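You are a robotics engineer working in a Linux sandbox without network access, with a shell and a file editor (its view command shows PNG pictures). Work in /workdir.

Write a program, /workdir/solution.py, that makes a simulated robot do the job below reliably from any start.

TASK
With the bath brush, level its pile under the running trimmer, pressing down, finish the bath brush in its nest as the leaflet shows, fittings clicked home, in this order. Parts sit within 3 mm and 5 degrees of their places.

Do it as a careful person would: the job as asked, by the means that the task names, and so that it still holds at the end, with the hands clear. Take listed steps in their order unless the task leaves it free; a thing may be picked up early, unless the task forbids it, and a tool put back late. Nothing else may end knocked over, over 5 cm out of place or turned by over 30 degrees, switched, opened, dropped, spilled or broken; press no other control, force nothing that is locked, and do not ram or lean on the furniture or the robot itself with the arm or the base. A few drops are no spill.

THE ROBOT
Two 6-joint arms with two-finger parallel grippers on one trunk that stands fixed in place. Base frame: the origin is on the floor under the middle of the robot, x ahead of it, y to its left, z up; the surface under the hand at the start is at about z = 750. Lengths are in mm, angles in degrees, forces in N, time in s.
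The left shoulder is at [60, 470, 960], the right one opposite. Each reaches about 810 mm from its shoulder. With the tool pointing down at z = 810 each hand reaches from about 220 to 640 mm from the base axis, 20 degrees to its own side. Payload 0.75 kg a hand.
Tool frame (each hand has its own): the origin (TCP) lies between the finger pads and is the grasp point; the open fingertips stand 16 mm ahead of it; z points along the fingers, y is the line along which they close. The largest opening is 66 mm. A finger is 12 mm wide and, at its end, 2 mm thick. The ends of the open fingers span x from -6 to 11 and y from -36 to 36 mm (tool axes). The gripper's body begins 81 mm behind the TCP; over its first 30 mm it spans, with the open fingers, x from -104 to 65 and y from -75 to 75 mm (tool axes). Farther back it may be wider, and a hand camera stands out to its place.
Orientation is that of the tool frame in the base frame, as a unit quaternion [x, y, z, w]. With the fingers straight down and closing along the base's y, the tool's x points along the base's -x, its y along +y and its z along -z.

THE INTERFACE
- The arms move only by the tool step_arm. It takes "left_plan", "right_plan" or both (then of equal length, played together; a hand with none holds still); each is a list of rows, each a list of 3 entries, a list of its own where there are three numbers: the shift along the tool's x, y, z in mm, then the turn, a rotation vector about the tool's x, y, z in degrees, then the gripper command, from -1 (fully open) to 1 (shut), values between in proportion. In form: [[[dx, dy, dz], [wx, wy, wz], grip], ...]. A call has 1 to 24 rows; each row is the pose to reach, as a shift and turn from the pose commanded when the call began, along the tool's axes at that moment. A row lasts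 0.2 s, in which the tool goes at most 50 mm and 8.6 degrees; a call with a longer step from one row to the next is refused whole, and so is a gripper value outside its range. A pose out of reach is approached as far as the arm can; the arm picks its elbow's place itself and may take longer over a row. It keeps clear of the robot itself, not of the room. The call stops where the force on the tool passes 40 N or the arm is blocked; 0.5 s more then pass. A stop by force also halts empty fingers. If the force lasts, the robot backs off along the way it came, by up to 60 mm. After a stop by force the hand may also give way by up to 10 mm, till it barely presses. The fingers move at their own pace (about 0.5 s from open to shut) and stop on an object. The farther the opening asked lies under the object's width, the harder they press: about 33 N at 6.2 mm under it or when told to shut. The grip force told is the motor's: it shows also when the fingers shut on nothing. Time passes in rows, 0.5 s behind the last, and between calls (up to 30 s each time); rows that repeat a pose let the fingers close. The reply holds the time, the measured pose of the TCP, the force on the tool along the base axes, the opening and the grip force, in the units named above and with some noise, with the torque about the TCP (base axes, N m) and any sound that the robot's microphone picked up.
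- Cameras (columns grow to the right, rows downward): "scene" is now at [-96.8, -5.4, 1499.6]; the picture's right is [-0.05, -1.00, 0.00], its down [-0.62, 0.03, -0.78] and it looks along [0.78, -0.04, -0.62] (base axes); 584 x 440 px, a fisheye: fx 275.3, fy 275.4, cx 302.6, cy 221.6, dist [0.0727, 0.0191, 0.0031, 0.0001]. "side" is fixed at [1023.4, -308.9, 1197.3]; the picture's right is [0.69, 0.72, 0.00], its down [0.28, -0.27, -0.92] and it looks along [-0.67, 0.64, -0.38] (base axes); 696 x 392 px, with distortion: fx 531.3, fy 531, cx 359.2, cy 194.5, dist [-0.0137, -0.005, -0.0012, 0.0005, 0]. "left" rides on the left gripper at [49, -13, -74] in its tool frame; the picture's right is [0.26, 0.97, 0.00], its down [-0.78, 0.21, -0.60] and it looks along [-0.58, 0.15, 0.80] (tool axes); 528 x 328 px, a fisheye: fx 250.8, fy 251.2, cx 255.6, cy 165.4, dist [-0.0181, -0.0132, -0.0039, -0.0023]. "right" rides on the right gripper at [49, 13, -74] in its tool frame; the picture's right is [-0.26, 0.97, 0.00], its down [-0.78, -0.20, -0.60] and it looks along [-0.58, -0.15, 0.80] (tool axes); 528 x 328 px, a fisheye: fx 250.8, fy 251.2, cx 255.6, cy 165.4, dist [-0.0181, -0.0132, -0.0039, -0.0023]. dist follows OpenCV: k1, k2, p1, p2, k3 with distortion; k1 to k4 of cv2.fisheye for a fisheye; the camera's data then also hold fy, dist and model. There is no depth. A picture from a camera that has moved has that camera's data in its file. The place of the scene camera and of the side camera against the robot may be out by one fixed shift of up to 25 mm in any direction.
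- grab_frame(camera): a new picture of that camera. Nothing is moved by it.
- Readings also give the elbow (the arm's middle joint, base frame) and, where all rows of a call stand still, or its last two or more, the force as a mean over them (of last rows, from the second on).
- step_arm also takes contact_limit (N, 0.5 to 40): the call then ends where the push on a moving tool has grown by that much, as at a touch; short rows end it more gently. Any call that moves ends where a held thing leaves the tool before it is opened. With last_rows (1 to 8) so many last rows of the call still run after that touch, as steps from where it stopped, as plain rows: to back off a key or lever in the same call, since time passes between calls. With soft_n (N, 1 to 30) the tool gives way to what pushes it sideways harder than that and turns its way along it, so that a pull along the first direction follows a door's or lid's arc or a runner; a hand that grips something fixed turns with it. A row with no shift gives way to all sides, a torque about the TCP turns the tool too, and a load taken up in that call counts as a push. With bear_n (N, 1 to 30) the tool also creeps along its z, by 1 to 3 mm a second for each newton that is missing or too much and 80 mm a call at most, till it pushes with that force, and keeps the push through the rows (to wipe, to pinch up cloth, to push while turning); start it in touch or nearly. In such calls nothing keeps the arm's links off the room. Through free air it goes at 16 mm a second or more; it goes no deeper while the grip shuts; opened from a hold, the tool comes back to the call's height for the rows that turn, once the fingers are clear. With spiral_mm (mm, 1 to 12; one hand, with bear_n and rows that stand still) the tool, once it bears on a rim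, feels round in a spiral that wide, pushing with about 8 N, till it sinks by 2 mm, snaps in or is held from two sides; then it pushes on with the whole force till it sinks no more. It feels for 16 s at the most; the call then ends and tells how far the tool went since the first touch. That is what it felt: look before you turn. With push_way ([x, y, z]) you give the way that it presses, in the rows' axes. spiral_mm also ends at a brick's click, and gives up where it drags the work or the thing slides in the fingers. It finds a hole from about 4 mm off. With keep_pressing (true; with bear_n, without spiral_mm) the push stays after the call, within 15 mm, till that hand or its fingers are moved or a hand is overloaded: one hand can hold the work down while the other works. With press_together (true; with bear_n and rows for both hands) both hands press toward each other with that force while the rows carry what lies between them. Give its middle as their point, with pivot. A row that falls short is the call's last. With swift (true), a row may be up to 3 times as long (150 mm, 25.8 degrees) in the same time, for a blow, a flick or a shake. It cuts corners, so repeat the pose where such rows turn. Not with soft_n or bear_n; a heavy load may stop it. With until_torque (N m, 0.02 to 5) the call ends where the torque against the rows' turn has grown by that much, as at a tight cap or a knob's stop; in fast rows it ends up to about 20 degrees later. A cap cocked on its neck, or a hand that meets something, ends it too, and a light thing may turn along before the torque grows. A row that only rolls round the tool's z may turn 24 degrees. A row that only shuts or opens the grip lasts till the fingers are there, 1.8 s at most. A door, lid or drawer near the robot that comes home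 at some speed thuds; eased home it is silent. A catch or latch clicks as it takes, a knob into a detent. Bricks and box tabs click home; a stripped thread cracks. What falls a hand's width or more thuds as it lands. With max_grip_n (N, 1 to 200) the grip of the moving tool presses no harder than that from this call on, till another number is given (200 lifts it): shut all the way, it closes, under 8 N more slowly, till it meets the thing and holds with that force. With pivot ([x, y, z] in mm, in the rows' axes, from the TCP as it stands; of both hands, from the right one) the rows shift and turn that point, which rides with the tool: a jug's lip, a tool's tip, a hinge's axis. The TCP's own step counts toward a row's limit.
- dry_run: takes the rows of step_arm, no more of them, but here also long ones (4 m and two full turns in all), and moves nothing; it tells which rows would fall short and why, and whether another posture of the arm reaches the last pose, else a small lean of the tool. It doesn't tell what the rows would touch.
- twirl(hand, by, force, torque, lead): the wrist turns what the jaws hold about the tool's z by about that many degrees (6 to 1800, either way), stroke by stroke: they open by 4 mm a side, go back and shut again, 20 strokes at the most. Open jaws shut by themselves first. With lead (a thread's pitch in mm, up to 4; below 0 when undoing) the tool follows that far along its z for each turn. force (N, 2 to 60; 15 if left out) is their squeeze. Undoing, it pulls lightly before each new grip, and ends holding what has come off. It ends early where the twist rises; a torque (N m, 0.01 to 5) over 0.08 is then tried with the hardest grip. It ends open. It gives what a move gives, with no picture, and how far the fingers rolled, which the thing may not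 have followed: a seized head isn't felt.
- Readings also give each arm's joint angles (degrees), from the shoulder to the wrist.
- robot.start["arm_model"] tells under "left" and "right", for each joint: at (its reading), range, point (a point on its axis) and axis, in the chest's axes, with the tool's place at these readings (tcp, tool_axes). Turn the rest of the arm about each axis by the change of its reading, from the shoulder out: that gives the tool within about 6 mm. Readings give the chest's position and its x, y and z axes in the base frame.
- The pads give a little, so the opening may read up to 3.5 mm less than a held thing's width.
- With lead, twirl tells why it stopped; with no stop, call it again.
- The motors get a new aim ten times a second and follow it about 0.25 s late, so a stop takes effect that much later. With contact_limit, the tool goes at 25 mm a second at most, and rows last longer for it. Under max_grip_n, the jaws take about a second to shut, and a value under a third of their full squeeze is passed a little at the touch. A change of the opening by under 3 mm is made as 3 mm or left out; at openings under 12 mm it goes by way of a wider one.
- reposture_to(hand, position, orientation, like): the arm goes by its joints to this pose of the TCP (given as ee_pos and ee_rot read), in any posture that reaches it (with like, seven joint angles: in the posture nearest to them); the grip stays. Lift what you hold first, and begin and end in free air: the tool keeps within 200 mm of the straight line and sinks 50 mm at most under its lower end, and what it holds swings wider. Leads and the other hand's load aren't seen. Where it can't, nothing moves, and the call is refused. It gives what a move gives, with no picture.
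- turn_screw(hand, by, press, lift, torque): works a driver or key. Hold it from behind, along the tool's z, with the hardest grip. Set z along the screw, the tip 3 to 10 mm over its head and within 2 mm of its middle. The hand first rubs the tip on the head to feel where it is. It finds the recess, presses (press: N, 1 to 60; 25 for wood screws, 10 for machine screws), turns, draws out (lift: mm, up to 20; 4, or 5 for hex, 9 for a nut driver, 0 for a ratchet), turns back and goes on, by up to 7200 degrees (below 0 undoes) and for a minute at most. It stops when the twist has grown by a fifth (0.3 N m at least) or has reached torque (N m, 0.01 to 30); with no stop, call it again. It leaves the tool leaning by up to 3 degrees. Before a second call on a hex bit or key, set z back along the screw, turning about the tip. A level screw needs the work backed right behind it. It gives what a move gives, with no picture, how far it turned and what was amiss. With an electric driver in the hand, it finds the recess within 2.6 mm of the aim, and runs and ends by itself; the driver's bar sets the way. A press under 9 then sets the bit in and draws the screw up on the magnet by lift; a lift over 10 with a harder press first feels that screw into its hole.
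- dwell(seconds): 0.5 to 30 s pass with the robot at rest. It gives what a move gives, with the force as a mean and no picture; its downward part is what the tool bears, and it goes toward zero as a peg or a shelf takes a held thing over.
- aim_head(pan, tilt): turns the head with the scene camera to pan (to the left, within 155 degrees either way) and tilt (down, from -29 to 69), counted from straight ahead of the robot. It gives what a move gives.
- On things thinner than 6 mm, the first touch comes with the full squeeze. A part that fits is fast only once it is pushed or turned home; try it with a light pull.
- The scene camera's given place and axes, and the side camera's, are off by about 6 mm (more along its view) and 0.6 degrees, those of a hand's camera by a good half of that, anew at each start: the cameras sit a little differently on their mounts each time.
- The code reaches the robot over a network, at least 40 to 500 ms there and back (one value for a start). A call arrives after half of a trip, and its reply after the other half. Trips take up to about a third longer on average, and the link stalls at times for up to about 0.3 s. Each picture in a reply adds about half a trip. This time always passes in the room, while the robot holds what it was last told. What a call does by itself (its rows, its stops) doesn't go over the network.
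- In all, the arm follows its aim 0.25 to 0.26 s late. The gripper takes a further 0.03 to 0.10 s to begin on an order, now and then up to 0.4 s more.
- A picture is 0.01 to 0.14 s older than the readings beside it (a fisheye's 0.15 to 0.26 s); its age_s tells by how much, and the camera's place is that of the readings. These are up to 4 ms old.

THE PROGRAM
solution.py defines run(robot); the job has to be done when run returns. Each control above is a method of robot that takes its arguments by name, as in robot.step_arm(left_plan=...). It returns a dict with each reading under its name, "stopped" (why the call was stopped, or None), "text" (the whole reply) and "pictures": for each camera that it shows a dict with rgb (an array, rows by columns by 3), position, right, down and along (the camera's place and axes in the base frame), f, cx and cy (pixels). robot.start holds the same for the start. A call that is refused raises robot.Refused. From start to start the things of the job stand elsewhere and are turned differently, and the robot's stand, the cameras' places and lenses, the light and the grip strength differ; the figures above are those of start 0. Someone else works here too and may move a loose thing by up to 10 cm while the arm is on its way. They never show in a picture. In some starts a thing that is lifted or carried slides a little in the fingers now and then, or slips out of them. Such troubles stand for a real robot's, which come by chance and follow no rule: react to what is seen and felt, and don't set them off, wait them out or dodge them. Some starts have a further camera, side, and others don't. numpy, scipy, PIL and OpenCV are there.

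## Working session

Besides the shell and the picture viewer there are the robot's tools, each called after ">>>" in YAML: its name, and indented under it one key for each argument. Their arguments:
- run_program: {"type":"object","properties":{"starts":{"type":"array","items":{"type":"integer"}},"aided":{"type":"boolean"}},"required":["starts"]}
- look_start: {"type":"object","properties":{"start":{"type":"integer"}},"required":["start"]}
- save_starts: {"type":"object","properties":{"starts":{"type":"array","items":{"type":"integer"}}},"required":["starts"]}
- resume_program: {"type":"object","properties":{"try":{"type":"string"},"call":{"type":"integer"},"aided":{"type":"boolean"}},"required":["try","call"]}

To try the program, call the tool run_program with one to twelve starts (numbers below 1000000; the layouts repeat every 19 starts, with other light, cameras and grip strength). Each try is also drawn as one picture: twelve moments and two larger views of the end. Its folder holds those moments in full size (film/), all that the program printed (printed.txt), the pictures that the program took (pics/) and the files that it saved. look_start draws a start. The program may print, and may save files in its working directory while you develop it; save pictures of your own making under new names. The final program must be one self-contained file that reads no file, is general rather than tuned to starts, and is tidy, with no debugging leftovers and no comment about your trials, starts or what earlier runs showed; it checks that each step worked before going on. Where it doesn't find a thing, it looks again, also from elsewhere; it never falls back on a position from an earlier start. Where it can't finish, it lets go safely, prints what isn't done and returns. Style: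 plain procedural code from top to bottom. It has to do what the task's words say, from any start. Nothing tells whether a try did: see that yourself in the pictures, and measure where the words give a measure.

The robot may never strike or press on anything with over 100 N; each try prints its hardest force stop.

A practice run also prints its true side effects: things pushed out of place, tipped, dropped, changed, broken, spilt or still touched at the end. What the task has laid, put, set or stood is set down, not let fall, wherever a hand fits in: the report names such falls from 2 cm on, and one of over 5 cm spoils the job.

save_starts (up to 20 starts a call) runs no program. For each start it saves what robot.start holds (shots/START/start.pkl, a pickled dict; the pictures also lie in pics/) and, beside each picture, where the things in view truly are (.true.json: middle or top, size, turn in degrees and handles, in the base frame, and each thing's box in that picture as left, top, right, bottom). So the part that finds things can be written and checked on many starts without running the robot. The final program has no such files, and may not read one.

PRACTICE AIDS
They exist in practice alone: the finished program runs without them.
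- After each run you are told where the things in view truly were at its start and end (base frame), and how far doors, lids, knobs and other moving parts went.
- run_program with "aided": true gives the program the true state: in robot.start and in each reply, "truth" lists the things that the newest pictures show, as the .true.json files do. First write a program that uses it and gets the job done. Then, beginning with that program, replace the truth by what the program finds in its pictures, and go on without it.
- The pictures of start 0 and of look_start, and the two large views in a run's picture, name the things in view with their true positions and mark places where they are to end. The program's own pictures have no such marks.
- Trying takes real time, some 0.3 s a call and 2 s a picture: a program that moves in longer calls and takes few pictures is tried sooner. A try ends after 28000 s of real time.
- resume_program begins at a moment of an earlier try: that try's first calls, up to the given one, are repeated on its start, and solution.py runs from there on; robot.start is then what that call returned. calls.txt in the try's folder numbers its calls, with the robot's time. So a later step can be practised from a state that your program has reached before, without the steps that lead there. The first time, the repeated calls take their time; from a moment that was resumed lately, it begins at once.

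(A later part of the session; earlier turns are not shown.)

```bash
cd /workdir && cat src/p5*.py
```

```text
# ---------------------------------------------------------------- taking and setting down

# Where a part is held, how far up the fingers, how wide it is there, by which step the hand
# may be turned round it, and by which turn it looks the same again.
GRASP = {'brush': ((78, 0, 10), 5, 34, 180, 360), 'grip': ((0, 0, 8), 3.5, 24, 180, 180),
         'rivet': ((0, 0, 25.3), 3, 11.5, 15, 15), 'pad': ((0, 0, 15.7), 3, 19.5, 15, 15),
         'eyelet': ((0, 0, 19.9), 3, 18, 15, 15), 'loop': ((0, 0, 24.5), 6, 4.5, 180, 180)}


def across(name):
    return GRASP[kind(name)][2]


def grasp_pose(point, bite, yaw, tilt):
    return flat(*point, yaw) @ turn('Y', 180 - tilt) @ up(bite)


def hindrance(h, T, opening, faces):
    """How far each of many poses is out of reach or cramped, and its joint angles."""
    q, balls = joints_for(h, T), hand_balls(h, opening)
    balls[:, 3] += np.clip(-0.15 * balls[:, 2] - 2, -2, 12)
    return 10 * shortfall(h, q, T) + 10 * np.maximum(-clearance(h, q, balls, faces), 0), q


def awkwardness(h, T, opening, faces):
    """How badly each of many poses suits fine work, and its joint angles."""
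    cost, q = hindrance(h, T, opening, faces)
    straight = np.maximum(60 - q[:, 2], 0) ** 2 + np.maximum(35 - q[:, 4], 0) ** 2
    return cost + 180 - lean(T) + straight / 15 + abs(q[:, 3]) / 3 + abs(q[:, 5]) / 30, q


def choose(name, goal):
    """The hand and the grasp that suit both taking and putting, and that grasp as seen from the goal."""
    point, bite, _, step, alike = GRASP[kind(name)]
    yaw, tilt = grid(range(0, 360, step), range(-40, 41, 8))
    G, faces, options = grasp_pose(point, bite, yaw, tilt), obstacles(name), []
    for h in HANDS:
        (a, qa), (b, qb) = (awkwardness(h, T @ G, across(name) + 16, faces) for T in (world(name), goal))
        cost = 0.6 * a[:, None] + b + 0.08 * abs(qa[:, None] - qb).max(2) + 0.04 * abs(qa - S['q'][h]).max(1)[:, None]
        cost += 2.2 * np.maximum(8 - tilt, 0) * (name not in PART_BALLS)
        cost[(tilt[:, None] != tilt) | ((yaw[:, None] - yaw) % alike != 0)] = np.inf
        i, j = np.unravel_index(cost.argmin(), cost.shape)
        options.append((cost[i, j], h, G[i], G[j]))
    return min(options, key=lambda option: option[0])[1:]


def viewpoint(h, target, headings, slopes, distances):
    """The easiest pose from which a hand's camera looks past its fingers at a point, and its cost."""
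    way, slope, distance, roll = grid(headings, slopes, distances, range(0, 360, 15))
    T = frame(target) @ turn('ZYZ', way, 90 + slope, roll) @ up(-distance) @ turn('X', -15) @ inv(local(h + ' camera'))
    q, balls = joints_for(h, T), hand_balls(h, 66)
    cost = 10 * shortfall(h, q, T) + lacking(35 - clearance(h, q, balls, obstacles()), (50 - q[:, 2]) / 3)
    cost += abs(q[:, 3]) / 5 + abs(q[:, 5]) / 20 + distance / 5
    return cost.min(), T[cost.argmin()]


def look(h, *rough):
    return fit(picture(h), rough=rough)


def spot(h, name, *rough):
    """Make sure that a part is where it is believed to be."""
    if look(h, *rough)[name] < 0.2:
        raise Lost(f'the {name} is not where it was')


def watch(h, *rough, shaken=1.0):
    """Make sure that the hand still holds its part, and see how it lies in the fingers."""
    name = held(h)
    if not -3.8 < width(h) - across(name) < 2:
        raise Lost(f'the {name} is not in the fingers')
    swing = 5 if GRASP[kind(name)][3] < 180 else 1.5
    doubt(name, shaken * np.array([0.7, 0.15, 0.5, swing / 2, swing, 0.5]), axes=inv(local(name)) @ up(-3))
    before = belief()
    if look(h, *rough, *[name] * (shaken >= 1))[name] < 0.3 and shaken < 5:
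        restore(before)
        watch(h, *rough, shaken=5)


def take(h, name, G, as_held=None, above=45):
    """Grasp a part at G. One that looks the same when turned counts as grasped at as_held."""
    S['grip'][h] = 1 - (across(name) + 22) / 33
    travel(h, up(above) @ world(name) @ G)
    spot(h, name, holder(name))
    drive(h, line(h, up(4) @ world(name) @ G), 0.5, learn=0.15)
    spot(h, name)
    settle(h, world(name) @ G, 2 if name == 'brush' else 1.3)
    T = between(h, name) @ G
    jaws(h, 0)
    place(name, h, flat(y=-T[1, 3]) @ T @ inv(G if as_held is None else as_held), (0.3, 0.3, 0.3, 0.5, 0.5, 1))
    watch(h)


def fetch(name, goal):
    """Take a part so that it can be put at a goal. Tells which hand has it."""
    if holder(name) not in HANDS:
        h, G, as_held = choose(name, goal)
        rest(HANDS[h == 'left'])
        take(h, name, G, as_held)
    return holder(name)


def over(h, parent, seat, by):
    """The pose of the hand that brings its part so far over a seat."""
    return up(by) @ world(parent) @ seat @ inv(local(held(h)))


def offset(name, parent, seat):
    return gap(inv(seat) @ between(parent, name))


def carry(h, parent, seat, by):
    lift(h, 22)
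    watch(h)
    travel(h, over(h, parent, seat, by), 0.6)
    watch(h, 'trimmer' if parent == 'trimmer' else 'board')


def aim(h, parent, seat, by, within):
    """Bring the held part by eye to that height over its seat."""
    for _ in range(2):
        drive(h, line(h, over(h, parent, seat, by)), 0.3, learn=0.15)
        watch(h, shaken=0.5)
        if norm(offset(held(h), parent, up(by) @ seat) * (1, 1, 0.4, 0.2, 0.2, 0.3)) < within:
            break


def let_go(h, parent, level=None):
    """Open the fingers and lift them off. A part on a level face lies flat on it."""
    name = held(h)
    T = between(parent, name)
    if level is None:
        place(name, parent, T, (1, 1, 1, 1.5, 1.5, 1.5))
    else:
        place(name, parent, flat(*T[:2, 3], level, heading(T[:, 0])), (1.5, 1.5, 0.2, 0.2, 0.2, 1))
    jaws(h, across(name) + 16)
    lift(h, 25)
    spot(h, name, name)


def set_down(h, parent, seat, force):
    """Lay the brush down with the hand tilted as when it took it, even where it has drooped in the fingers."""
    G = frame(between('brush', h)[:3, 3], inv(S['nodes']['brush']['T'])[:3, :3])
    drive(h, line(h, world(parent) @ seat @ G), 0.1, (0, 0, -force))
    watch(h, shaken=3)


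# ---------------------------------------------------------------- levelling the pile

# Tracks of the brush's head on the trimmer's table, where the drum lies along x = 0: from the edge
# up to the drum, from there half way under it, and right through. They sweep the offcuts aside and
# pass the guide post behind the drum. The later ones ask less reach of the arm.
TRACKS = [([(-159, -37), (-96, -36), (-76, -20)], [(-60, -14), (-25, -6), (13, -4)], [(-50, -11), (5, -10), (38, -16)]),
          ([(-113, 50), (-107, 40), (-108, -2), (-76, -9)], [(-25, -4), (13, 6)], [(5, -2), (22, 12), (38, 30)]),
          ([(-125, 28), (-100, 15), (-76, 5)], [(-25, 8), (12, 17)], [(5, 8), (22, 28), (37, 56)])]
HALF_WAY, THROUGH = 5, 30  # from these x on, the middle of the pile and all of it have been under the drum
SQUARELY, ANYHOW = (15, 18, 21), (17, 20, 23, 40)  # slants to the feed; the drum snatches at an uncut pile fed askew
DIP = 3  # the hand tips forward by this much to keep the head down
TABLE_SIDES = solid(None, TABLE + (0, 0, 500), TABLE - (0, 0, 500))['planes']


def outward(parent, x, y, skew=0):
    """Poses of the brush on the board or the trimmer's table, with its handle to the left shoulder."""
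    back = between(parent, 'left shoulder')[:, 3]
    return flat(x, y, 0, heading((back[0] - x, back[1] - y)) + skew)


def stations(points, slant, step):
    """Poses of the brush about a step apart, from where it lies along a track, at that slant or less."""
    start = local('brush')
    points = np.vstack([start[:2, 3], points])
    done = np.r_[0, np.cumsum(norm(np.diff(points, axis=0), axis=1))]
    at = np.linspace(0, done[-1], int(done[-1] / step) + 2)
    x, y = (np.interp(at, done, values) for values in points.T)
    yaw = np.maximum(heading(outward('trimmer', x, y)[..., 0].T), 180 - slant)
    return flat(x, y, 0, yaw + (heading(start[:, 0]) % 360 - yaw) * np.maximum(1 - at / 30, 0))


def backing(T):
    """How far a pose (trimmer's axes) lies inside the edge of its table."""
    return -(TABLE_SIDES @ T[:, 3]).max()


def turning_place(G):
    """The cost of the best place on the board for the left hand to hold the brush at G, and that place."""
    x, y, skew = grid(np.arange(-180, 181, 10.0), np.arange(-72, 73, 9.0), range(-30, 31, 10))
    seats = outward('board', x, y, skew)
    body = np.array([[0, 0, 4, 42]] + [[along, 0, 4, 18] for along in range(50, 190, 15)])
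    room = room_round(world('board') @ seats, body, obstacles('brush', BOARD_Z + 4))
    overhang = (abs(seats @ (90, 0, 0, 1))[:, :2] - (229, 109)).max(1)
    cost = lacking(22 - room, overhang + 10) + abs(y) / 20
    for above in (0, 45):
        cramped, q = hindrance('left', up(above) @ world('board') @ seats @ G, 56, obstacles('brush'))
        cost += cramped + lacking(q[:, 2] - 135, 70 - q[:, 2], 3 * (abs(q[:, 3]) - 62)) / 20 + abs(q[:, 3]) / 10
    return cost.min(), seats[cost.argmin()]


def carrying_grasp(seat):
    """A grasp from behind that is within reach at a seat on the trimmer's table, and its turning place."""
    options = []
    # The flatter the hand, the nearer its camera comes to the end of the handle.
    for tilt, least in ((30, 112), (38, 112), (46, 112), (53, 116), (60, 130)):
        grasps = grasp_pose((np.arange(least, 141, 2), 0, 6.5), 0, 180, tilt)
        elbow = joints_for('left', up(20) @ world('trimmer') @ seat @ grasps)[:, 2]
        effort = 2 * grasps[:, 0, 3] + 2 * lacking(46 - elbow) + tilt / 2
        cost, turned = turning_place(grasps[effort.argmin()])
        options.append((cost + effort.min(), grasps[effort.argmin()], turned))
    return min(options, key=lambda option: option[0])[1:]


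def sliding_grasp(points, slants):
    """The best grasp and slant for a track.

    The hand has to pass the trimmer's column, and its camera, which hangs low, the table.
    """
    balls, options = hand_balls('left', across('brush')), []
    low, tall = obstacles('brush', TRIMMER_Z - 80), obstacles('brush', TRIMMER_Z + 12)
    for slant, along, tilt in zip(*grid(slants, (160, 175, 190), range(46, 89, 3))):
        G = grasp_pose((along, 0, 11), 0, 180, tilt)
        T = world('trimmer') @ stations(points, slant, 10) @ G
        T[1:] = T[1:] @ turn('Y', DIP + 1)
        q = joints_for('left', T)
        hand = hand_at('left', q)
        cost = 20 * shortfall('left', q, T) + lacking(
            11 - room_round(hand, balls, tall), 11 - clearance('left', q, balls[:1], tall),
            (14 - room_round(hand, balls[-1:], low)) / 1.2, 1.3 * (5 - room_round(hand, balls, low)),
            (50 - q[:, 2]) / 5, (abs(q[:, 3]) - 35) / 4)
        options.append((cost.max() + cost.mean() + (along + np.ptp(q[:, 3])) / 3 + tilt / 4, G, slant))
    return min(options, key=lambda option: option[0])[1:]


def tracks():
    """The first set of tracks that the arm can follow to the end."""
    shoulder = between('trimmer', 'left shoulder')[:2, 3]
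    return S.setdefault('tracks', next((t for t in TRACKS if norm(t[-1][-1] - shoulder) < 992), TRACKS[-1]))


def slide(a, b, G, force, speed=0.15):
    """Slide the brush from a to b, bearing down as hard as will not tip it over the edge. False if it sticks."""
    down = min(force, 70 / max(5 - min(backing(a @ G), backing(b @ G)), 1))
    way, before = (world('trimmer') @ (b - a) @ G)[:2, 3], width('left')
    # The push bends the hand up, which would lift the brush's head.
    q = joints_for('left', world('trimmer') @ b @ G @ turn('Y', 0.25 * down))
    push = np.r_[0.18 * (down + 1.5) * way / (norm(way) + 1), -down]
    free = drive('left', q, speed, push, learn=0.3 * np.eye(6)[0])
    anchor('left')
    # The brush stays flat and pivots in the fingers.
    node = S['nodes']['brush']
    node['T'] = turn('Y', -world('brush')[2, 0] / RAD) @ node['T']
    behind = (world('left') - hand_at('left', q))[:3, 3] @ world('brush')[:3, 0]
    return free and behind < 6 and abs(width('left') - before) < 0.8


def shove(points):
    """Move the brush along a track on the trimmer's table."""
    G, slant = sliding_grasp(points, ANYHOW[-1:])
    track = stations(points, slant, 20)
    take('left', 'brush', G, above=25)
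    for a, b in zip(track, track[1:]):
        slide(a, b, G, 0.5)
    watch('left')
    let_go('left', 'trimmer', 0)


def stroke(points, slants):
    """Pass the head under the drum and back, pressing down. Tells how far it got."""
    G, slant = sliding_grasp(points, slants)
    track, k = stations(points, slant, 8), 0
    take('left', 'brush', G, above=25)
    look('right', 'left')
    while k < len(track) - 1 and slide(track[k], track[k + 1], G @ turn('Y', DIP), 5, 0.06):
        k += 1
    look('right', 'left')
    deepest = between('trimmer', 'left')
    back = track[[*range(k, 0, -3), 0]]
    for a, b in zip(back, back[1:]):
        slide(a, b, G @ turn('Y', DIP), 5)
    watch('left', shaken=3)
    reached = (deepest @ local('brush'))[0, 3]
    look('right', 'left')
    let_go('left', 'trimmer', 0)
    return reached


def to_trimmer(seat):
    """Turn the brush on the board, take it from behind and lay it on the trimmer's table."""
    G, turned = carrying_grasp(seat)
    h = fetch('brush', world('board') @ turned)
    carry(h, 'board', turned, 14)
    set_down(h, 'board', turned, 2)
    let_go(h, 'board', 0)
    rest('right')
    take('left', 'brush', G)
    carry('left', 'trimmer', seat @ flat(165), 20)
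    for back, by in ((100, 8), (55, 3), (0, 2)):
        aim('left', 'trimmer', seat @ flat(back), by, 3)
    set_down('left', 'trimmer', seat, 0.5)
    let_go('left', 'trimmer', 0)


def level_pile():
    entry, half_way, through = tracks()
    if holder('brush') != 'trimmer':
        to_trimmer(outward('trimmer', *entry[0]))
    S['grip']['right'] = -1.0
    pile = put(world('trimmer'), (*entry[-1], 40))
    for slope in (14, 1):
        travel('right', viewpoint('right', pile, range(50, 91, 10), [slope], range(220, 461, 30))[1])
        look('right', 'trimmer', 'left')
    if local('brush')[0, 3] < -95:
        shove(entry[1:])
    for points, slants, enough in ((half_way, SQUARELY, HALF_WAY), (through, ANYHOW, THROUGH)):
        if not any(stroke(points, slants) > enough for _ in range(3)):
            raise Trouble('the pile is not level')


def from_trimmer():
    rest('right')
    if local('brush')[0, 3] > -95:
        shove(tracks()[0][-2::-1])
    G, turned = carrying_grasp(local('brush'))
    take('left', 'brush', G, above=25)
    carry('left', 'board', turned, 25)
    aim('left', 'board', turned, 14, 4)
    set_down('left', 'board', turned, 2)
    let_go('left', 'board', 0)


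# ---------------------------------------------------------------- finishing the brush

# For each part: what takes it, where its foot is when it is home, and how deep that is.
SEATS = {'brush': ('board', NEST, 7), 'grip': ('brush', flat(GRIP_X, 0, HANDLE_TOP), 2.5),
         **{f'rivet {k + 2}': ('grip', flat(k * RIVET_PITCH, 0, -11.8), 22.8) for k in (-1, 0, 1)},
         'pad': ('brush', flat(PAD_X, 0, 6.3), 11.7), 'eyelet': ('brush', flat(EYELET_X, 0, 0.7), 17.3),
         'loop': ('brush', flat(EYELET_X, 0, 9.1), 14)}

# Where a part does not go in, the aim is shifted by these steps in turn.
SHIFTS = [(0, 0), (0, 0), (0, 0), (0, 0), (0, 0.9), (0, -0.9), (0.9, 0), (-0.9, 0)]

# Rocking a fitting in: how far its foot is set back and above the hole, its cant, the push aside and down.
ROCKING = np.vstack([np.linspace((1.2, 5, 20, 0, 0), (1.2, 0.3, 20, 0, 0), 4),
                     np.linspace((1.2, 0, 20, 0, 1), (0, 0, 20, 1.5, 2), 3), [(0, 0, 20, 1.5, 2)] * 2,
                     np.linspace((0, 0, 18, 1.5, 2.5), (0, -1.5, 0, 1.5, 2.5), 10),
                     np.linspace((0, -2, 0, 0.8, 3), (0, -3, 0, 0, 3), 3)])


def unseated(name):
    """How a part is shifted and turned from its seat."""
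    return offset(name, *SEATS[name][:2])


def in_nest(within):
    middle = put(inv(NEST) @ between('board', 'brush'), (77, 0, 0)) - (77, 0, 0)
    return holder('brush') == 'board' and norm(middle) < within and abs(unseated('brush')[5]) < 3


def lay_in_nest():
    if holder('brush') == 'trimmer':
        from_trimmer()
    for within in (2, 2, 2.5):
        if in_nest(within):
            return
        near = in_nest(3.5)
        h = fetch('brush', world('board') @ NEST)
        if not near:
            carry(h, 'board', NEST, 18)
            aim(h, 'board', NEST, 10, 1.5)
        set_down(h, 'board', NEST, 1)
        let_go(h, 'board', 0)
    if not in_nest(3):
        raise Trouble('the brush does not lie in its nest')


def lay_grip():
    parent, seat, depth = SEATS['grip']
    h = fetch('grip', world(parent) @ seat)
    carry(h, parent, seat, 16)
    for shift in SHIFTS:
        aimed = seat @ flat(*shift)
        aim(h, parent, aimed, depth + 4, 1.3)
        drive(h, line(h, over(h, parent, aimed, depth + 1.5), over(h, parent, aimed, -1)), 0.06)
        watch(h, shaken=0.5)
        if unseated('grip')[2] < 1.5:
            return let_go(h, parent)
        lift(h, 14)
        jostled()
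        watch(h, shaken=0.5)
    raise Trouble('the grip does not sink into its bed')


def drop_in(h, parent, seat, depth):
    """Bring the foot of the held fitting straight into its hole."""
    aim(h, parent, seat, depth + 5, 1.5)
    drive(h, line(h, over(h, parent, seat, depth + 2), over(h, parent, seat, depth - 4)), 0.07)


def rock_in(h, parent, seat, depth, tried):
    """Catch the hole with the lower edge of the canted fitting's foot, and rock it upright."""
    def canted(way, back, z, cant):
        mouth = flat(*put(world(parent) @ seat, (0, 0, depth)), way)
        return mouth @ flat(-back, 0, z) @ turn('Y', cant) @ inv(mouth) @ over(h, parent, seat, depth)

    ways = heading(over(h, parent, seat, 0)[:, 0]) + np.array([90, -90, 0, 180])
    k = np.argmin(awkwardness(h, canted(ways, 0, 3, 20), width(h), obstacles())[0] + (0, 0, 25, 25) + 30 * tried)
    tried[k] += 1
    drive(h, line(h, canted(ways[k], 1.2, 7, 20)), 0.3, learn=0.15)
    watch(h, shaken=0.5)
    back, z, cant, aside, down = ROCKING.T
    follow(h, joints_for(h, canted(ways[k], back, z, cant)), put(turn('Z', ways[k]), np.c_[aside, 0 * aside, -down]))


def sink(h):
    """Lower the held fitting in its hole as far as it goes easily, twisting it where it sticks."""
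    name, stuck = held(h), 0
    parent, seat, _ = SEATS[name]
    while unseated(name)[2] > 4 and stuck < 3:
        high = unseated(name)[2]
        low, twist = max(high - 7, 2), (10, 0, -10, 0) * 2 if stuck else (0, 0, 0)
        poses = over(h, parent, seat @ turn('Z', twist), np.linspace(high, low, len(twist) + 1)[1:])
        follow(h, joints_for(h, poses), np.zeros((len(twist), 3)))
        if unseated(name)[2] > (high + low) / 2:
            stuck += 1
            watch(h)


def stand_in(h):
    """Stand the held fitting in its hole."""
    name, tried = held(h), np.zeros(4)
    parent, seat, depth = SEATS[name]
    carry(h, parent, seat, depth + 14)
    for attempt, shift in enumerate(SHIFTS):
        if name == 'eyelet' or (attempt + S.get('variant', 0)) % 2:
            rock_in(h, parent, seat @ flat(*shift), depth, tried)
        else:
            drop_in(h, parent, seat @ flat(*shift), depth)
        jostled()
        watch(h)
        if unseated(name)[2] < depth - 2 or norm(unseated(name)[:2]) < 0.7:
            sink(h)
        if unseated(name)[2] < 8:
            return
        lift(h, depth + 14 - unseated(name)[2])
        watch(h)
    raise Trouble(f'the {name} does not go into its hole')


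def jostled():
    doubt('brush', (0.7, 0.7, 0.05, 0.05, 0.05, 0.4))
    doubt('grip', (0.4, 0.4, 0.3, 0.5, 0.2, 0.4))


def click_home(h):
    """Press harder and harder till the click is heard."""
    q = S['q'][h]
    for forces in ((4, 8, 12), (16, 20), (24, 27), (30, 33)):
        if S['clicked'] or not press(h, q, *forces):
            break


def push_home(h, name):
    """Press on a fitting that stands in its hole, with the lower corner of the shut fingers."""
    parent, seat, _ = SEATS[name]
    tilt = np.arange(-40, 41, 4)
    top = max(unseated(name)[2] - 2, 1) + BULK[kind(name)][0]['v'][:, 2].max()
    poses = (seat @ grasp_pose((0, 0, top), 0, heading(-between(parent, h)[:, 0]), tilt)
             @ flat(-np.clip(tilt / 3, -4, 4)))
    T = poses[awkwardness(h, world(parent) @ poses, 0, obstacles(name))[0].argmin()]
    S['grip'][h] = 1.0
    drive(h, line(h, up(18) @ world(parent) @ T, up(7) @ world(parent) @ T), 0.2, learn=0.15)
    look(h)
    drive(h, line(h, up(3) @ world(parent) @ T, up(-1) @ world(parent) @ T), 0.07)
    click_home(h)
    lift(h, 25)
    jaws(h, 40)
    jostled()
    doubt(name, (0.5, 0.5, 2, 1, 1, 0))
    spot(h, name)


def fit_part(name):
    parent, seat, _ = SEATS[name]
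    h = fetch(name, world(parent) @ seat)
    S['clicked'] = False
    stand_in(h)
    if name == 'loop':
        click_home(h)
    watch(h)
    let_go(h, parent)
    for _ in range(4):
        if not S['clicked']:
            push_home(h, name)
    if not S['clicked']:
        raise Trouble(f'the {name} has not clicked home')


def run(robot):
    wake(robot)
    survey()
    level_pile()
    lay_in_nest()
    lay_grip()
    for name in list(LAID_OUT)[2:]:
        fit_part(name)
    lay_in_nest()
    for h in HANDS:
        rest(h)
```

```bash
cd /workdir && cat src/p2*.py src/p4*.py
```

```text
# ---------------------------------------------------------------- edges in a picture

# A thing stands out from what lies behind it in one of these mixes of red, green and blue.
TONES = {'any': [(0, 0, 0)], 'line': [(0, 0, 0)], 'dark': [(-.5, -.5, -.5)], 'light': [(.3, .5, .7)],
         'blue': [(-1, 0, 1)], 'wood': [(1, 0, -1)], 'brown': [(0, -1, -.6)], 'red': [(1, -1, 0)],
         'green': [(-1.5, 1.5, 0)], 'grey': [(-1, 0, 1.3)], 'brass': [(.6, .3, -1.7), (.5, .1, 0)],
         'steel': [(1.6, 0, -.8), (.3, .5, .7)]}


def bend(pic, t):
    k, t2 = pic['dist'], np.minimum(t * t, 1.8)
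    return 1 + t2 * (k[0] + t2 * (k[1] + t2 * (k[2] + t2 * k[3])))


def project(pic, X):
    """Pixels of points given in the axes of a fisheye camera."""
    r = np.hypot(X[..., 0], X[..., 1]) + 1e-9
    t = np.minimum(np.arctan2(r, X[..., 2]), 1.35)
    d = t * bend(pic, t) / r
    return np.stack([pic['f'] * X[..., 0] * d + pic['cx'], pic['fy'] * X[..., 1] * d + pic['cy']], -1)


def on_level(pic, uv, z):
    """Where the rays of pixels meet the level z."""
    x, y = (uv[..., 0] - pic['cx']) / pic['f'], (uv[..., 1] - pic['cy']) / pic['fy']
    t = d = np.hypot(x, y) + 1e-9
    for _ in range(10):
        t = d / bend(pic, t)
    T = world(pic['camera'])
    ray = np.stack([x / d * np.sin(t), y / d * np.sin(t), np.cos(t)], -1) @ T[:3, :3].T
    return T[:3, 3] + ray * (z - T[2, 3]) / np.minimum(ray[..., 2:], -1e-3)


def hidden(part, eye, P):
    normals = part['planes'][:, :3]
    a, b = normals @ eye + part['planes'][:, 3] + 0.15, (P - eye) @ normals.T
    t = -a / np.where(b == 0, 1e-9, b)
    return np.where(b < 0, t, 0).max(1) < np.where(b >= 0, t, 1).min(1, initial=1)


def contour(pic, part, T):
    """Points a few pixels apart on the contour of a part, with their pixels and outward normals."""
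    v, e, eye = put(T, part['v']), part['e'], inv(T)[:, 3]
    if 'faces' in part:
        front = part['faces'] @ eye > 0
        e = e[front[:, 0] != front[:, 1]]
    t = np.linspace(0, 1, 17)[:, None]
    fine = v[e[:, 0], None] * (1 - t) + v[e[:, 1], None] * t
    fine /= norm(fine, axis=2, keepdims=True)
    arc = np.r_[0, np.cumsum(norm(np.diff(fine, axis=1), axis=2))] * pic['f']
    t, i = np.modf(np.interp(np.arange(1, arc[-1], np.clip(arc[-1] / 50, 2, 4)), arc, np.arange(len(arc)) / 16))
    a, b = v[e[i.astype(int)].T]
    X = a + (b - a) * t[:, None]
    uv = project(pic, X)
    n = (project(pic, X + (b - a) * 1e-3) - uv)[:, ::-1] * (1, -1)
    inward = project(pic, X + (v.mean(0) - X) * 1e-3) - uv
    n *= np.where((inward * n).sum(1) > 0, -1, 1)[:, None] / (norm(n, axis=1)[:, None] + 1e-12)
    return X, uv, n


def outline(pic, names):
    """The points of the named things' contours that should show in the picture."""
    back = inv(world(pic['camera']))
    poses = {name: back @ world(name) for name in S['shown']}
    rows = []
    for name in names:
        for part in LOOKS[kind(name)]:
            if part['tone']:
                X, uv, n = contour(pic, part, poses[name])
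                rows.append((X, uv, n) + tuple(np.full(len(X), a) for a in (name, part['tone'], len(rows))))
    o = dict(zip(('X', 'uv', 'n', 'name', 'tone', 'part'), map(np.concatenate, zip(*rows))))
    size = np.array(pic['rgb'].shape[1::-1])
    ok = (o['X'][:, 2] > 0.58 * norm(o['X'], axis=1)) & ((o['uv'] > 4) & (o['uv'] < size - 5)).all(1)
    for name, T in poses.items():
        T = inv(T)
        P = put(T, o['X'])
        for part in LOOKS[kind(name)]:
            if 'planes' in part:
                ok[ok] = ~hidden(part, T[:3, 3], P[ok])
    return {key: value[ok] for key, value in o.items()}


def edges(pic, o, reach):
    """For each point of an outline: how far out the best edge lies (pixels), and how clear it is."""
    s = np.arange(-reach - 2, reach + 2.01, 0.5)
    profile = 0
    for k in (-1.5, 0, 1.5):
        m = np.float32((o['uv'] + o['n'][:, ::-1] * (k, -k))[:, None] + s[:, None] * o['n'][:, None])
        profile = profile + cv2.remap(pic['smooth'], m, None, cv2.INTER_LINEAR, borderMode=cv2.BORDER_REPLICATE) / 3
    fall, s = profile[:, 2:-6] - profile[:, 6:-2], s[5:-5]
    sig = (np.array([(TONES[tone] * 2)[:2] for tone in o['tone']]) @ fall.transpose(0, 2, 1)).max(1)
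    plain, line = o['tone'] == 'any', o['tone'] == 'line'
    sig[plain] = norm(fall[plain], axis=2)
    light = profile[line].sum(2)
    sig[line] = np.minimum(light[:, :-8], light[:, 8:]) - light[:, 4:-4]
    sig /= profile.mean((1, 2))[:, None] + 30
    a, b, c = sig[:, :-2], sig[:, 1:-1], sig[:, 2:]
    merit = np.sqrt(np.maximum(b, 0)) * ((b >= a) & (b > c)) * np.exp(-0.5 * (s / reach) ** 2)
    best = np.arange(len(merit)), merit.argmax(1)
    a, b, c = a[best], b[best], c[best]
    off = s[best[1]] + 0.25 * np.clip((a - c) / np.minimum(a - 2 * b + c, -1e-9), -1, 1)
    return off, np.clip((b - 0.04) / 0.10, 0, 1) * (merit[best] > 0)


def nearness(pic, tone):
    """Half-size maps for 12 directions: how near an edge of that tone lies."""
    if tone not in pic:
        img = cv2.GaussianBlur(pic['smooth'], (0, 0), 0.7)
        level = cv2.blur(img.mean(2), (9, 9)) + 30
        g = img @ np.float32([(1 / 3,) * 3] if tone in ('any', 'line') else TONES[tone]).T
        gx, gy, xx, xy, yy = (np.atleast_3d(cv2.Sobel(g, -1, *order)) / level[..., None]
                              for order in ((1, 0), (0, 1), (2, 0), (1, 1), (0, 2)))
        maps = []
        for u, v, _ in ring(1, 0, n=12).tolist():
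            m = -gx * u - gy * v
            if tone == 'line':
                m = 2 * (xx * u * u + 2 * xy * u * v + yy * v * v) - abs(m)
            else:
                m = (abs(m) if tone == 'any' else m) - abs(gx * v - gy * u)
            m = cv2.dilate(np.clip((m.max(2) - 0.08) / 0.2, 0, 1), np.ones((5, 5)))[::2, ::2]
            m = cv2.GaussianBlur(m, (0, 0), 1.3) - 0.6 * cv2.blur(m, (17, 17))
            maps.append(np.pad(m[1:-1, 1:-1], 1))
        pic[tone] = np.array(maps)
    return pic[tone]


def search(pic, o, T, spread, n=1000):
    """The motion (in the axes T, drawn with that covariance) that lays an outline best on the edges."""
    rng = S['rng']
    some = rng.permutation(len(o['X']))[:150]
    tones, tone = np.unique(o['tone'][some], return_inverse=True)
    maps = np.array([nearness(pic, t) for t in tones])
    way = np.round(heading(o['n'][some].T) / 30).astype(int) % 12
    P, root = put(inv(T), o['X'][some]), np.linalg.cholesky(spread)
    draws = np.vstack([np.zeros(6), rng.normal(size=(2 * n, 6))])
    for k in range(6):
        d = draws @ root.T
        R = T[:3, :3] @ Rot.from_rotvec(d[:, 3:] * RAD).as_matrix()
        X = np.float32(P @ R.transpose(0, 2, 1) + put(T, d[:, :3])[:, None])
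        uv = np.clip(project(pic, X) / 2 + 0.5, 0, np.array(maps.shape[:1:-1]) - 1).astype(int)
        merit = maps[tone, way, uv[..., 1], uv[..., 0]].mean(1) - 0.003 * (draws ** 2).sum(1)
        best = draws[np.argsort(-merit)[:40]]
        draws = np.vstack([best, rng.choice(best, n) + rng.normal(size=(n, 6)) * 0.5 * 0.62 ** k])
    return root @ best[0]


# ---------------------------------------------------------------- what is where

def place(name, parent, T, sd=(0,) * 6):
    """Enter a pose in the filter, or start it afresh: T in its parent's axes, unsure by sd in its own."""
    if name in S['nodes']:
        at = S['nodes'][name]['at']
    else:
        at = slice(len(S['x']), len(S['x']) + 6)
        S['x'], S['cov'] = np.pad(S['x'], (0, 6)), np.pad(S['cov'], (0, 6))
    S['nodes'][name] = dict(parent=parent, T=T, at=at)
    S['x'][at] = S['cov'][at] = S['cov'][:, at] = 0
    doubt(name, sd)
    if kind(name) in LOOKS and name not in S['shown']:
        S['shown'].append(name)


def doubt(name, sd, keep=1.0, axes=np.eye(4)):
    """Make a pose less sure by sd, which counts in the given axes (seen from its own)."""
    at, root = S['nodes'][name]['at'], adjoint(axes) * sd
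    S['x'][at] *= keep
    S['cov'][at] *= keep
    S['cov'][:, at] *= keep
    S['cov'][at, at] += root @ root.T


def belief():
    return {key: S[key].copy() for key in ('nodes', 'x', 'cov', 'shown')}


def restore(kept):
    S.update({key: value.copy() for key, value in kept.items()})


def local(name):
    node = S['nodes'][name]
    x = S['x'][node['at']]
    if name.endswith('joints'):
        return arm(kind(name), S['q'][kind(name)] + x)
    return node['T'] @ nudge(x)


def holder(name):
    return S['nodes'][name]['parent']


def world(name):
    return np.eye(4) if name == 'room' else world(holder(name)) @ local(name)


def between(a, b):
    return inv(world(a)) @ world(b)


def rides_on(name, other):
    return name == other or name != 'room' and rides_on(holder(name), other)


def riders(name):
    return [other for other in S['shown'] if rides_on(other, name)]


def twists(name):
    """How the pose moves, in the room's axes, with each entry of the filter's state."""
    if name == 'room':
        return np.zeros((6, len(S['x'])))
    node = S['nodes'][name]
    J, A = twists(node['parent']), adjoint(world(name))
    if name.endswith('joints'):
        A = A @ jacobian(kind(name), S['q'][kind(name)] + S['x'][node['at']])
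    J[:, node['at']] = A
    return J


def align(pic, name, n=1000):
    """Lay a thing, with all that rides on it, roughly on the picture."""
    o = outline(pic, riders(name))
    if len(o['X']) >= 8:
        J = adjoint(inv(world(name))) @ (twists(name) - twists(pic['camera']))
        spread = J @ S['cov'] @ J.T + 1e-6 * np.eye(6)
        d = search(pic, o, between(pic['camera'], name), spread, n)
        S['x'] += S['cov'] @ J.T @ np.linalg.solve(spread, d)


def fit(pic, names=None, rough=(), n=1000, loosen=(0,) * 6, reach=6):
    """Update the filter from a picture. Tells for each thing what share of its outline was found."""
    names, prior, cov = names or S['shown'], S['x'].copy(), S['cov']
    for name in rough:
        align(pic, name, n)
        doubt(name, loosen)
    for reach in [r for r in (8, 6, 4, 3, 2, 2) if rough or r <= reach]:
        o = outline(pic, names)
        if len(o['X']) < 8:
            S['x'] = prior
            return dict.fromkeys(names, 0.0)
        off, clear = edges(pic, o, reach)
        g = np.stack([((project(pic, o['X'] + e / 100) - o['uv']) * o['n']).sum(1) * 100 for e in np.eye(3)], 1)
        G = np.c_[g, np.cross(o['X'], g) * RAD] @ adjoint(inv(world(pic['camera'])))
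        weight = clear / (1 + (off / (0.3 * reach)) ** 2) / max(1, reach / 3) ** 2
        weight /= 1 + np.bincount(o['part'])[o['part']] / 25
        A, b, eye = np.zeros_like(cov), 0, twists(pic['camera'])
        for name in np.unique(o['name']):
            m, J = o['name'] == name, twists(name) - eye
            # Blur and glare shift all edges of a part alike.
            alike = (o['part'][m] == o['part'][m, None]) * weight[m]
            GW = G[m].T * weight[m] @ (np.eye(m.sum()) - alike / (alike.sum(1, keepdims=True) + 3))
            A += J.T @ GW @ G[m] @ J
            b = b + J.T @ GW @ off[m]
        after = np.linalg.solve(np.eye(len(cov)) + cov @ A, cov)
        S['x'] = prior + after @ (b + A @ (S['x'] - prior))
    S['cov'] = (after + after.T) / 2
    found = clear * (abs(off) < 1.3)
    return {name: found[o['name'] == name].sum() / max(8, (o['name'] == name).sum()) for name in names}


def camera_pose(pic):
    axes = np.array([pic['right'], pic['down'], pic['along']], float).T
    return frame(pic['position'], Rot.from_matrix(axes).as_matrix())


def picture(camera):
    reply = S['robot'].grab_frame(camera=camera)
    listen(reply)
    pic = dict(reply['pictures'][camera], camera=camera + ' camera')
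    pic['dist'] = [float(k) for k in pic['dist']]
    pic['smooth'] = cv2.GaussianBlur(np.float32(pic['rgb']), (0, 0), 0.7)
    if camera in HANDS:
        note_pose(camera, camera_pose(pic) @ inv(frame(TIPS) @ S['nodes'][pic['camera']]['T']), S['q'][camera])
    else:
        S['nodes'][pic['camera']]['T'] = camera_pose(pic)
    return pic


def patches(pic, colour, z):
    """The largest near patches of a colour, as poses on the level z with x along their length."""
    img = pic['smooth']
    bright = img[img.sum(2) > np.percentile(img.sum(2), 75)]
    r, g, b = (img / np.median(bright, axis=0)).transpose(2, 0, 1)
    mask = {'blue': (b > 1.35 * r + 0.03) & (b > 1.15 * g), 'green': (g > 1.3 * r + 0.02) & (g > 0.95 * b)}[colour]
    _, label, stats, _ = cv2.connectedComponentsWithStats(
        cv2.morphologyEx(np.uint8(mask), cv2.MORPH_OPEN, np.ones((3, 3))))
    poses = []
    for k in 1 + np.argsort(-stats[1:, cv2.CC_STAT_AREA])[:4]:
        P = on_level(pic, np.argwhere(label == k)[:, ::-1], z)
        middle, (length, width), yaw = cv2.minAreaRect(np.float32(P[:, :2]))
        if norm(middle) < 1300:
            poses.append(flat(*middle, z, yaw + 90 * (width > length)))
    return poses


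def seek(pic, name, guesses, sd, enough, parent='room', n=1000):
    """Try a thing at several poses and keep the one that fits best. Tells how well."""
    before, best, best_share = belief(), None, -1
    for T in guesses:
        place(name, parent, inv(world(parent)) @ T, sd)
        share = np.mean(list(fit(pic, riders(name), [name], n, 5 * np.array(sd)).values()))
        if share > best_share:
            best, best_share = belief(), share
        restore(before)
        if share > enough:
            break
    restore(best or before)
    return best_share


# ---------------------------------------------------------------- the first look round

REST = np.array([75, -30, 108, 0, 95, 30.0])
HEAD_VIEWS = ((12, 44), (0, 52), (28, 40), (-20, 44))


def wake(robot):
    """Start the filter, draw both arms back, and learn how the hands' cameras see the fingers."""
    S.update(robot=robot, nodes={}, x=np.zeros(0), cov=np.zeros((0, 0)), shown=[], q={}, aim={}, adrift=set(HANDS),
             grip=dict.fromkeys(HANDS, -1.0), lag={h: np.zeros(6) for h in HANDS}, clicked=False,
             rng=np.random.default_rng(0))
    start = robot.start
    place('scene camera', 'room', camera_pose(start['pictures']['scene']), (14, 14, 14, 0.5, 0.5, 0.5))
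    for h in HANDS:
        hand = frame(start[h + '_ee_pos'], Rot.from_quat(start[h + '_ee_rot']).as_matrix()) @ frame(TIPS)
        place(h + ' shoulder', 'room', flat(60, -470 * SIDE[h], 960), (2, 2, 2, 0.2, 0.2, 0))
        place(h + ' joints', h + ' shoulder', None, (1.3, 1.5, 2.5, 2.8, 2.5, 3))
        place(h + ' flange', h + ' joints', frame(TIPS), (1.2, 1.2, 1.5, 0.3, 0.3, 0))
        place(h, h + ' flange', np.eye(4), (1, 1, 1, 0.25, 0.25, 0.25))
        place(h + ' camera', h, inv(hand) @ camera_pose(start['pictures'][h]), (2.3, 2.3, 4.8, 0.3, 0.3, 0.3))
    note(start)
    for h in HANDS:
        # The joints' errors largely cancel at the fingertips.
        J = (adjoint(inv(world(h))) @ twists(h))[:3]
        S['cov'] -= S['cov'] @ J.T @ inv(J @ S['cov'] @ J.T + 50 * np.eye(3)) @ J @ S['cov']
        see_fingers(h)


def see_fingers(h):
    """The fingers' edges are those that stay while the arm draws back and the background changes."""
    anchor(h)
    pics, path = [picture(h)], [S['q'][h] - (0, 10, 0, 0, 0, 0)]
    for pitch in (65, 5, 35, REST[4]):
        drive(h, path + [np.r_[REST[:4], pitch, REST[5]]])
        pics, path = pics + [picture(h)], []
    lasting = np.mean([np.maximum(nearness(pic, 'any'), nearness(pic, 'grey')) for pic in pics], 0)
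    align(dict(pics[0], dark=lasting), h, 3000)
    if max(min(fit(pic, [h + ' finger -', h + ' finger +'], reach=3).values()) for pic in pics) < 0.3:
        raise Trouble(f'the {h} camera does not show the fingers')
    doubt(h + ' camera', (0.3, 0.3, 0.6, 0, 0, 0))


def rest(h):
    if abs(S['q'][h] - REST).max() > 5:
        travel(h, hand_at(h, REST))


def brushes(pic, level):
    """The poses on a level that would make the blue patches of a picture the brush's handle."""
    return [T @ turn('Z', yaw) @ flat(-95, 0, -12) for T in patches(pic, 'blue', level + 12) for yaw in (0, 180)]


def survey():
    """Find the board, the trimmer and the leaflet with the head's camera."""
    place('board', 'room', np.eye(4))
    for name in ('brush', 'grip'):
        place(name, 'board', flat(*LAID_OUT[name]), (1, 1, 0.1, 0.1, 0.1, 1))
    for pan, tilt in HEAD_VIEWS:
        note(S['robot'].aim_head(pan=pan, tilt=tilt))
        before, pic = belief(), picture('scene')
        boards = [T @ inv(local('brush')) for T in brushes(pic, BOARD_Z)]
        if seek(pic, 'board', boards * 2, (15, 15, 0, 0, 0, 3), 0.72) > 0.5:
            trimmers = [flat(*T[:2, 3] - (0, y), TRIMMER_Z)
                        for T in patches(pic, 'green', TRIMMER_Z + 60) for y in (270, 190)]
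            if seek(pic, 'trimmer', trimmers, (45, 45, 1, 0.1, 0.1, 4), 0.5, n=2000) > 0.42:
                break
        restore(before)
    else:
        raise Trouble('the board or the trimmer is not to be seen')
    x, y = world('board')[:2, 3]
    beside = flat(x - 95, y + 500, BENCH_Z)
    if seek(pic, 'leaflet', [beside] * 2, (25, 30, 0, 0, 0, 5), 0.5) < 0.25:
        place('leaflet', 'room', beside @ flat(y=-20))
    for name in list(LAID_OUT)[2:]:
        place(name, 'board', flat(*LAID_OUT[name]), (1, 1, 0.1, 0.1, 0.1, 1))
    fit(pic, [name for name in S['shown'] if 'finger' not in name])
    for h in HANDS:
        look(h, 'board')
```

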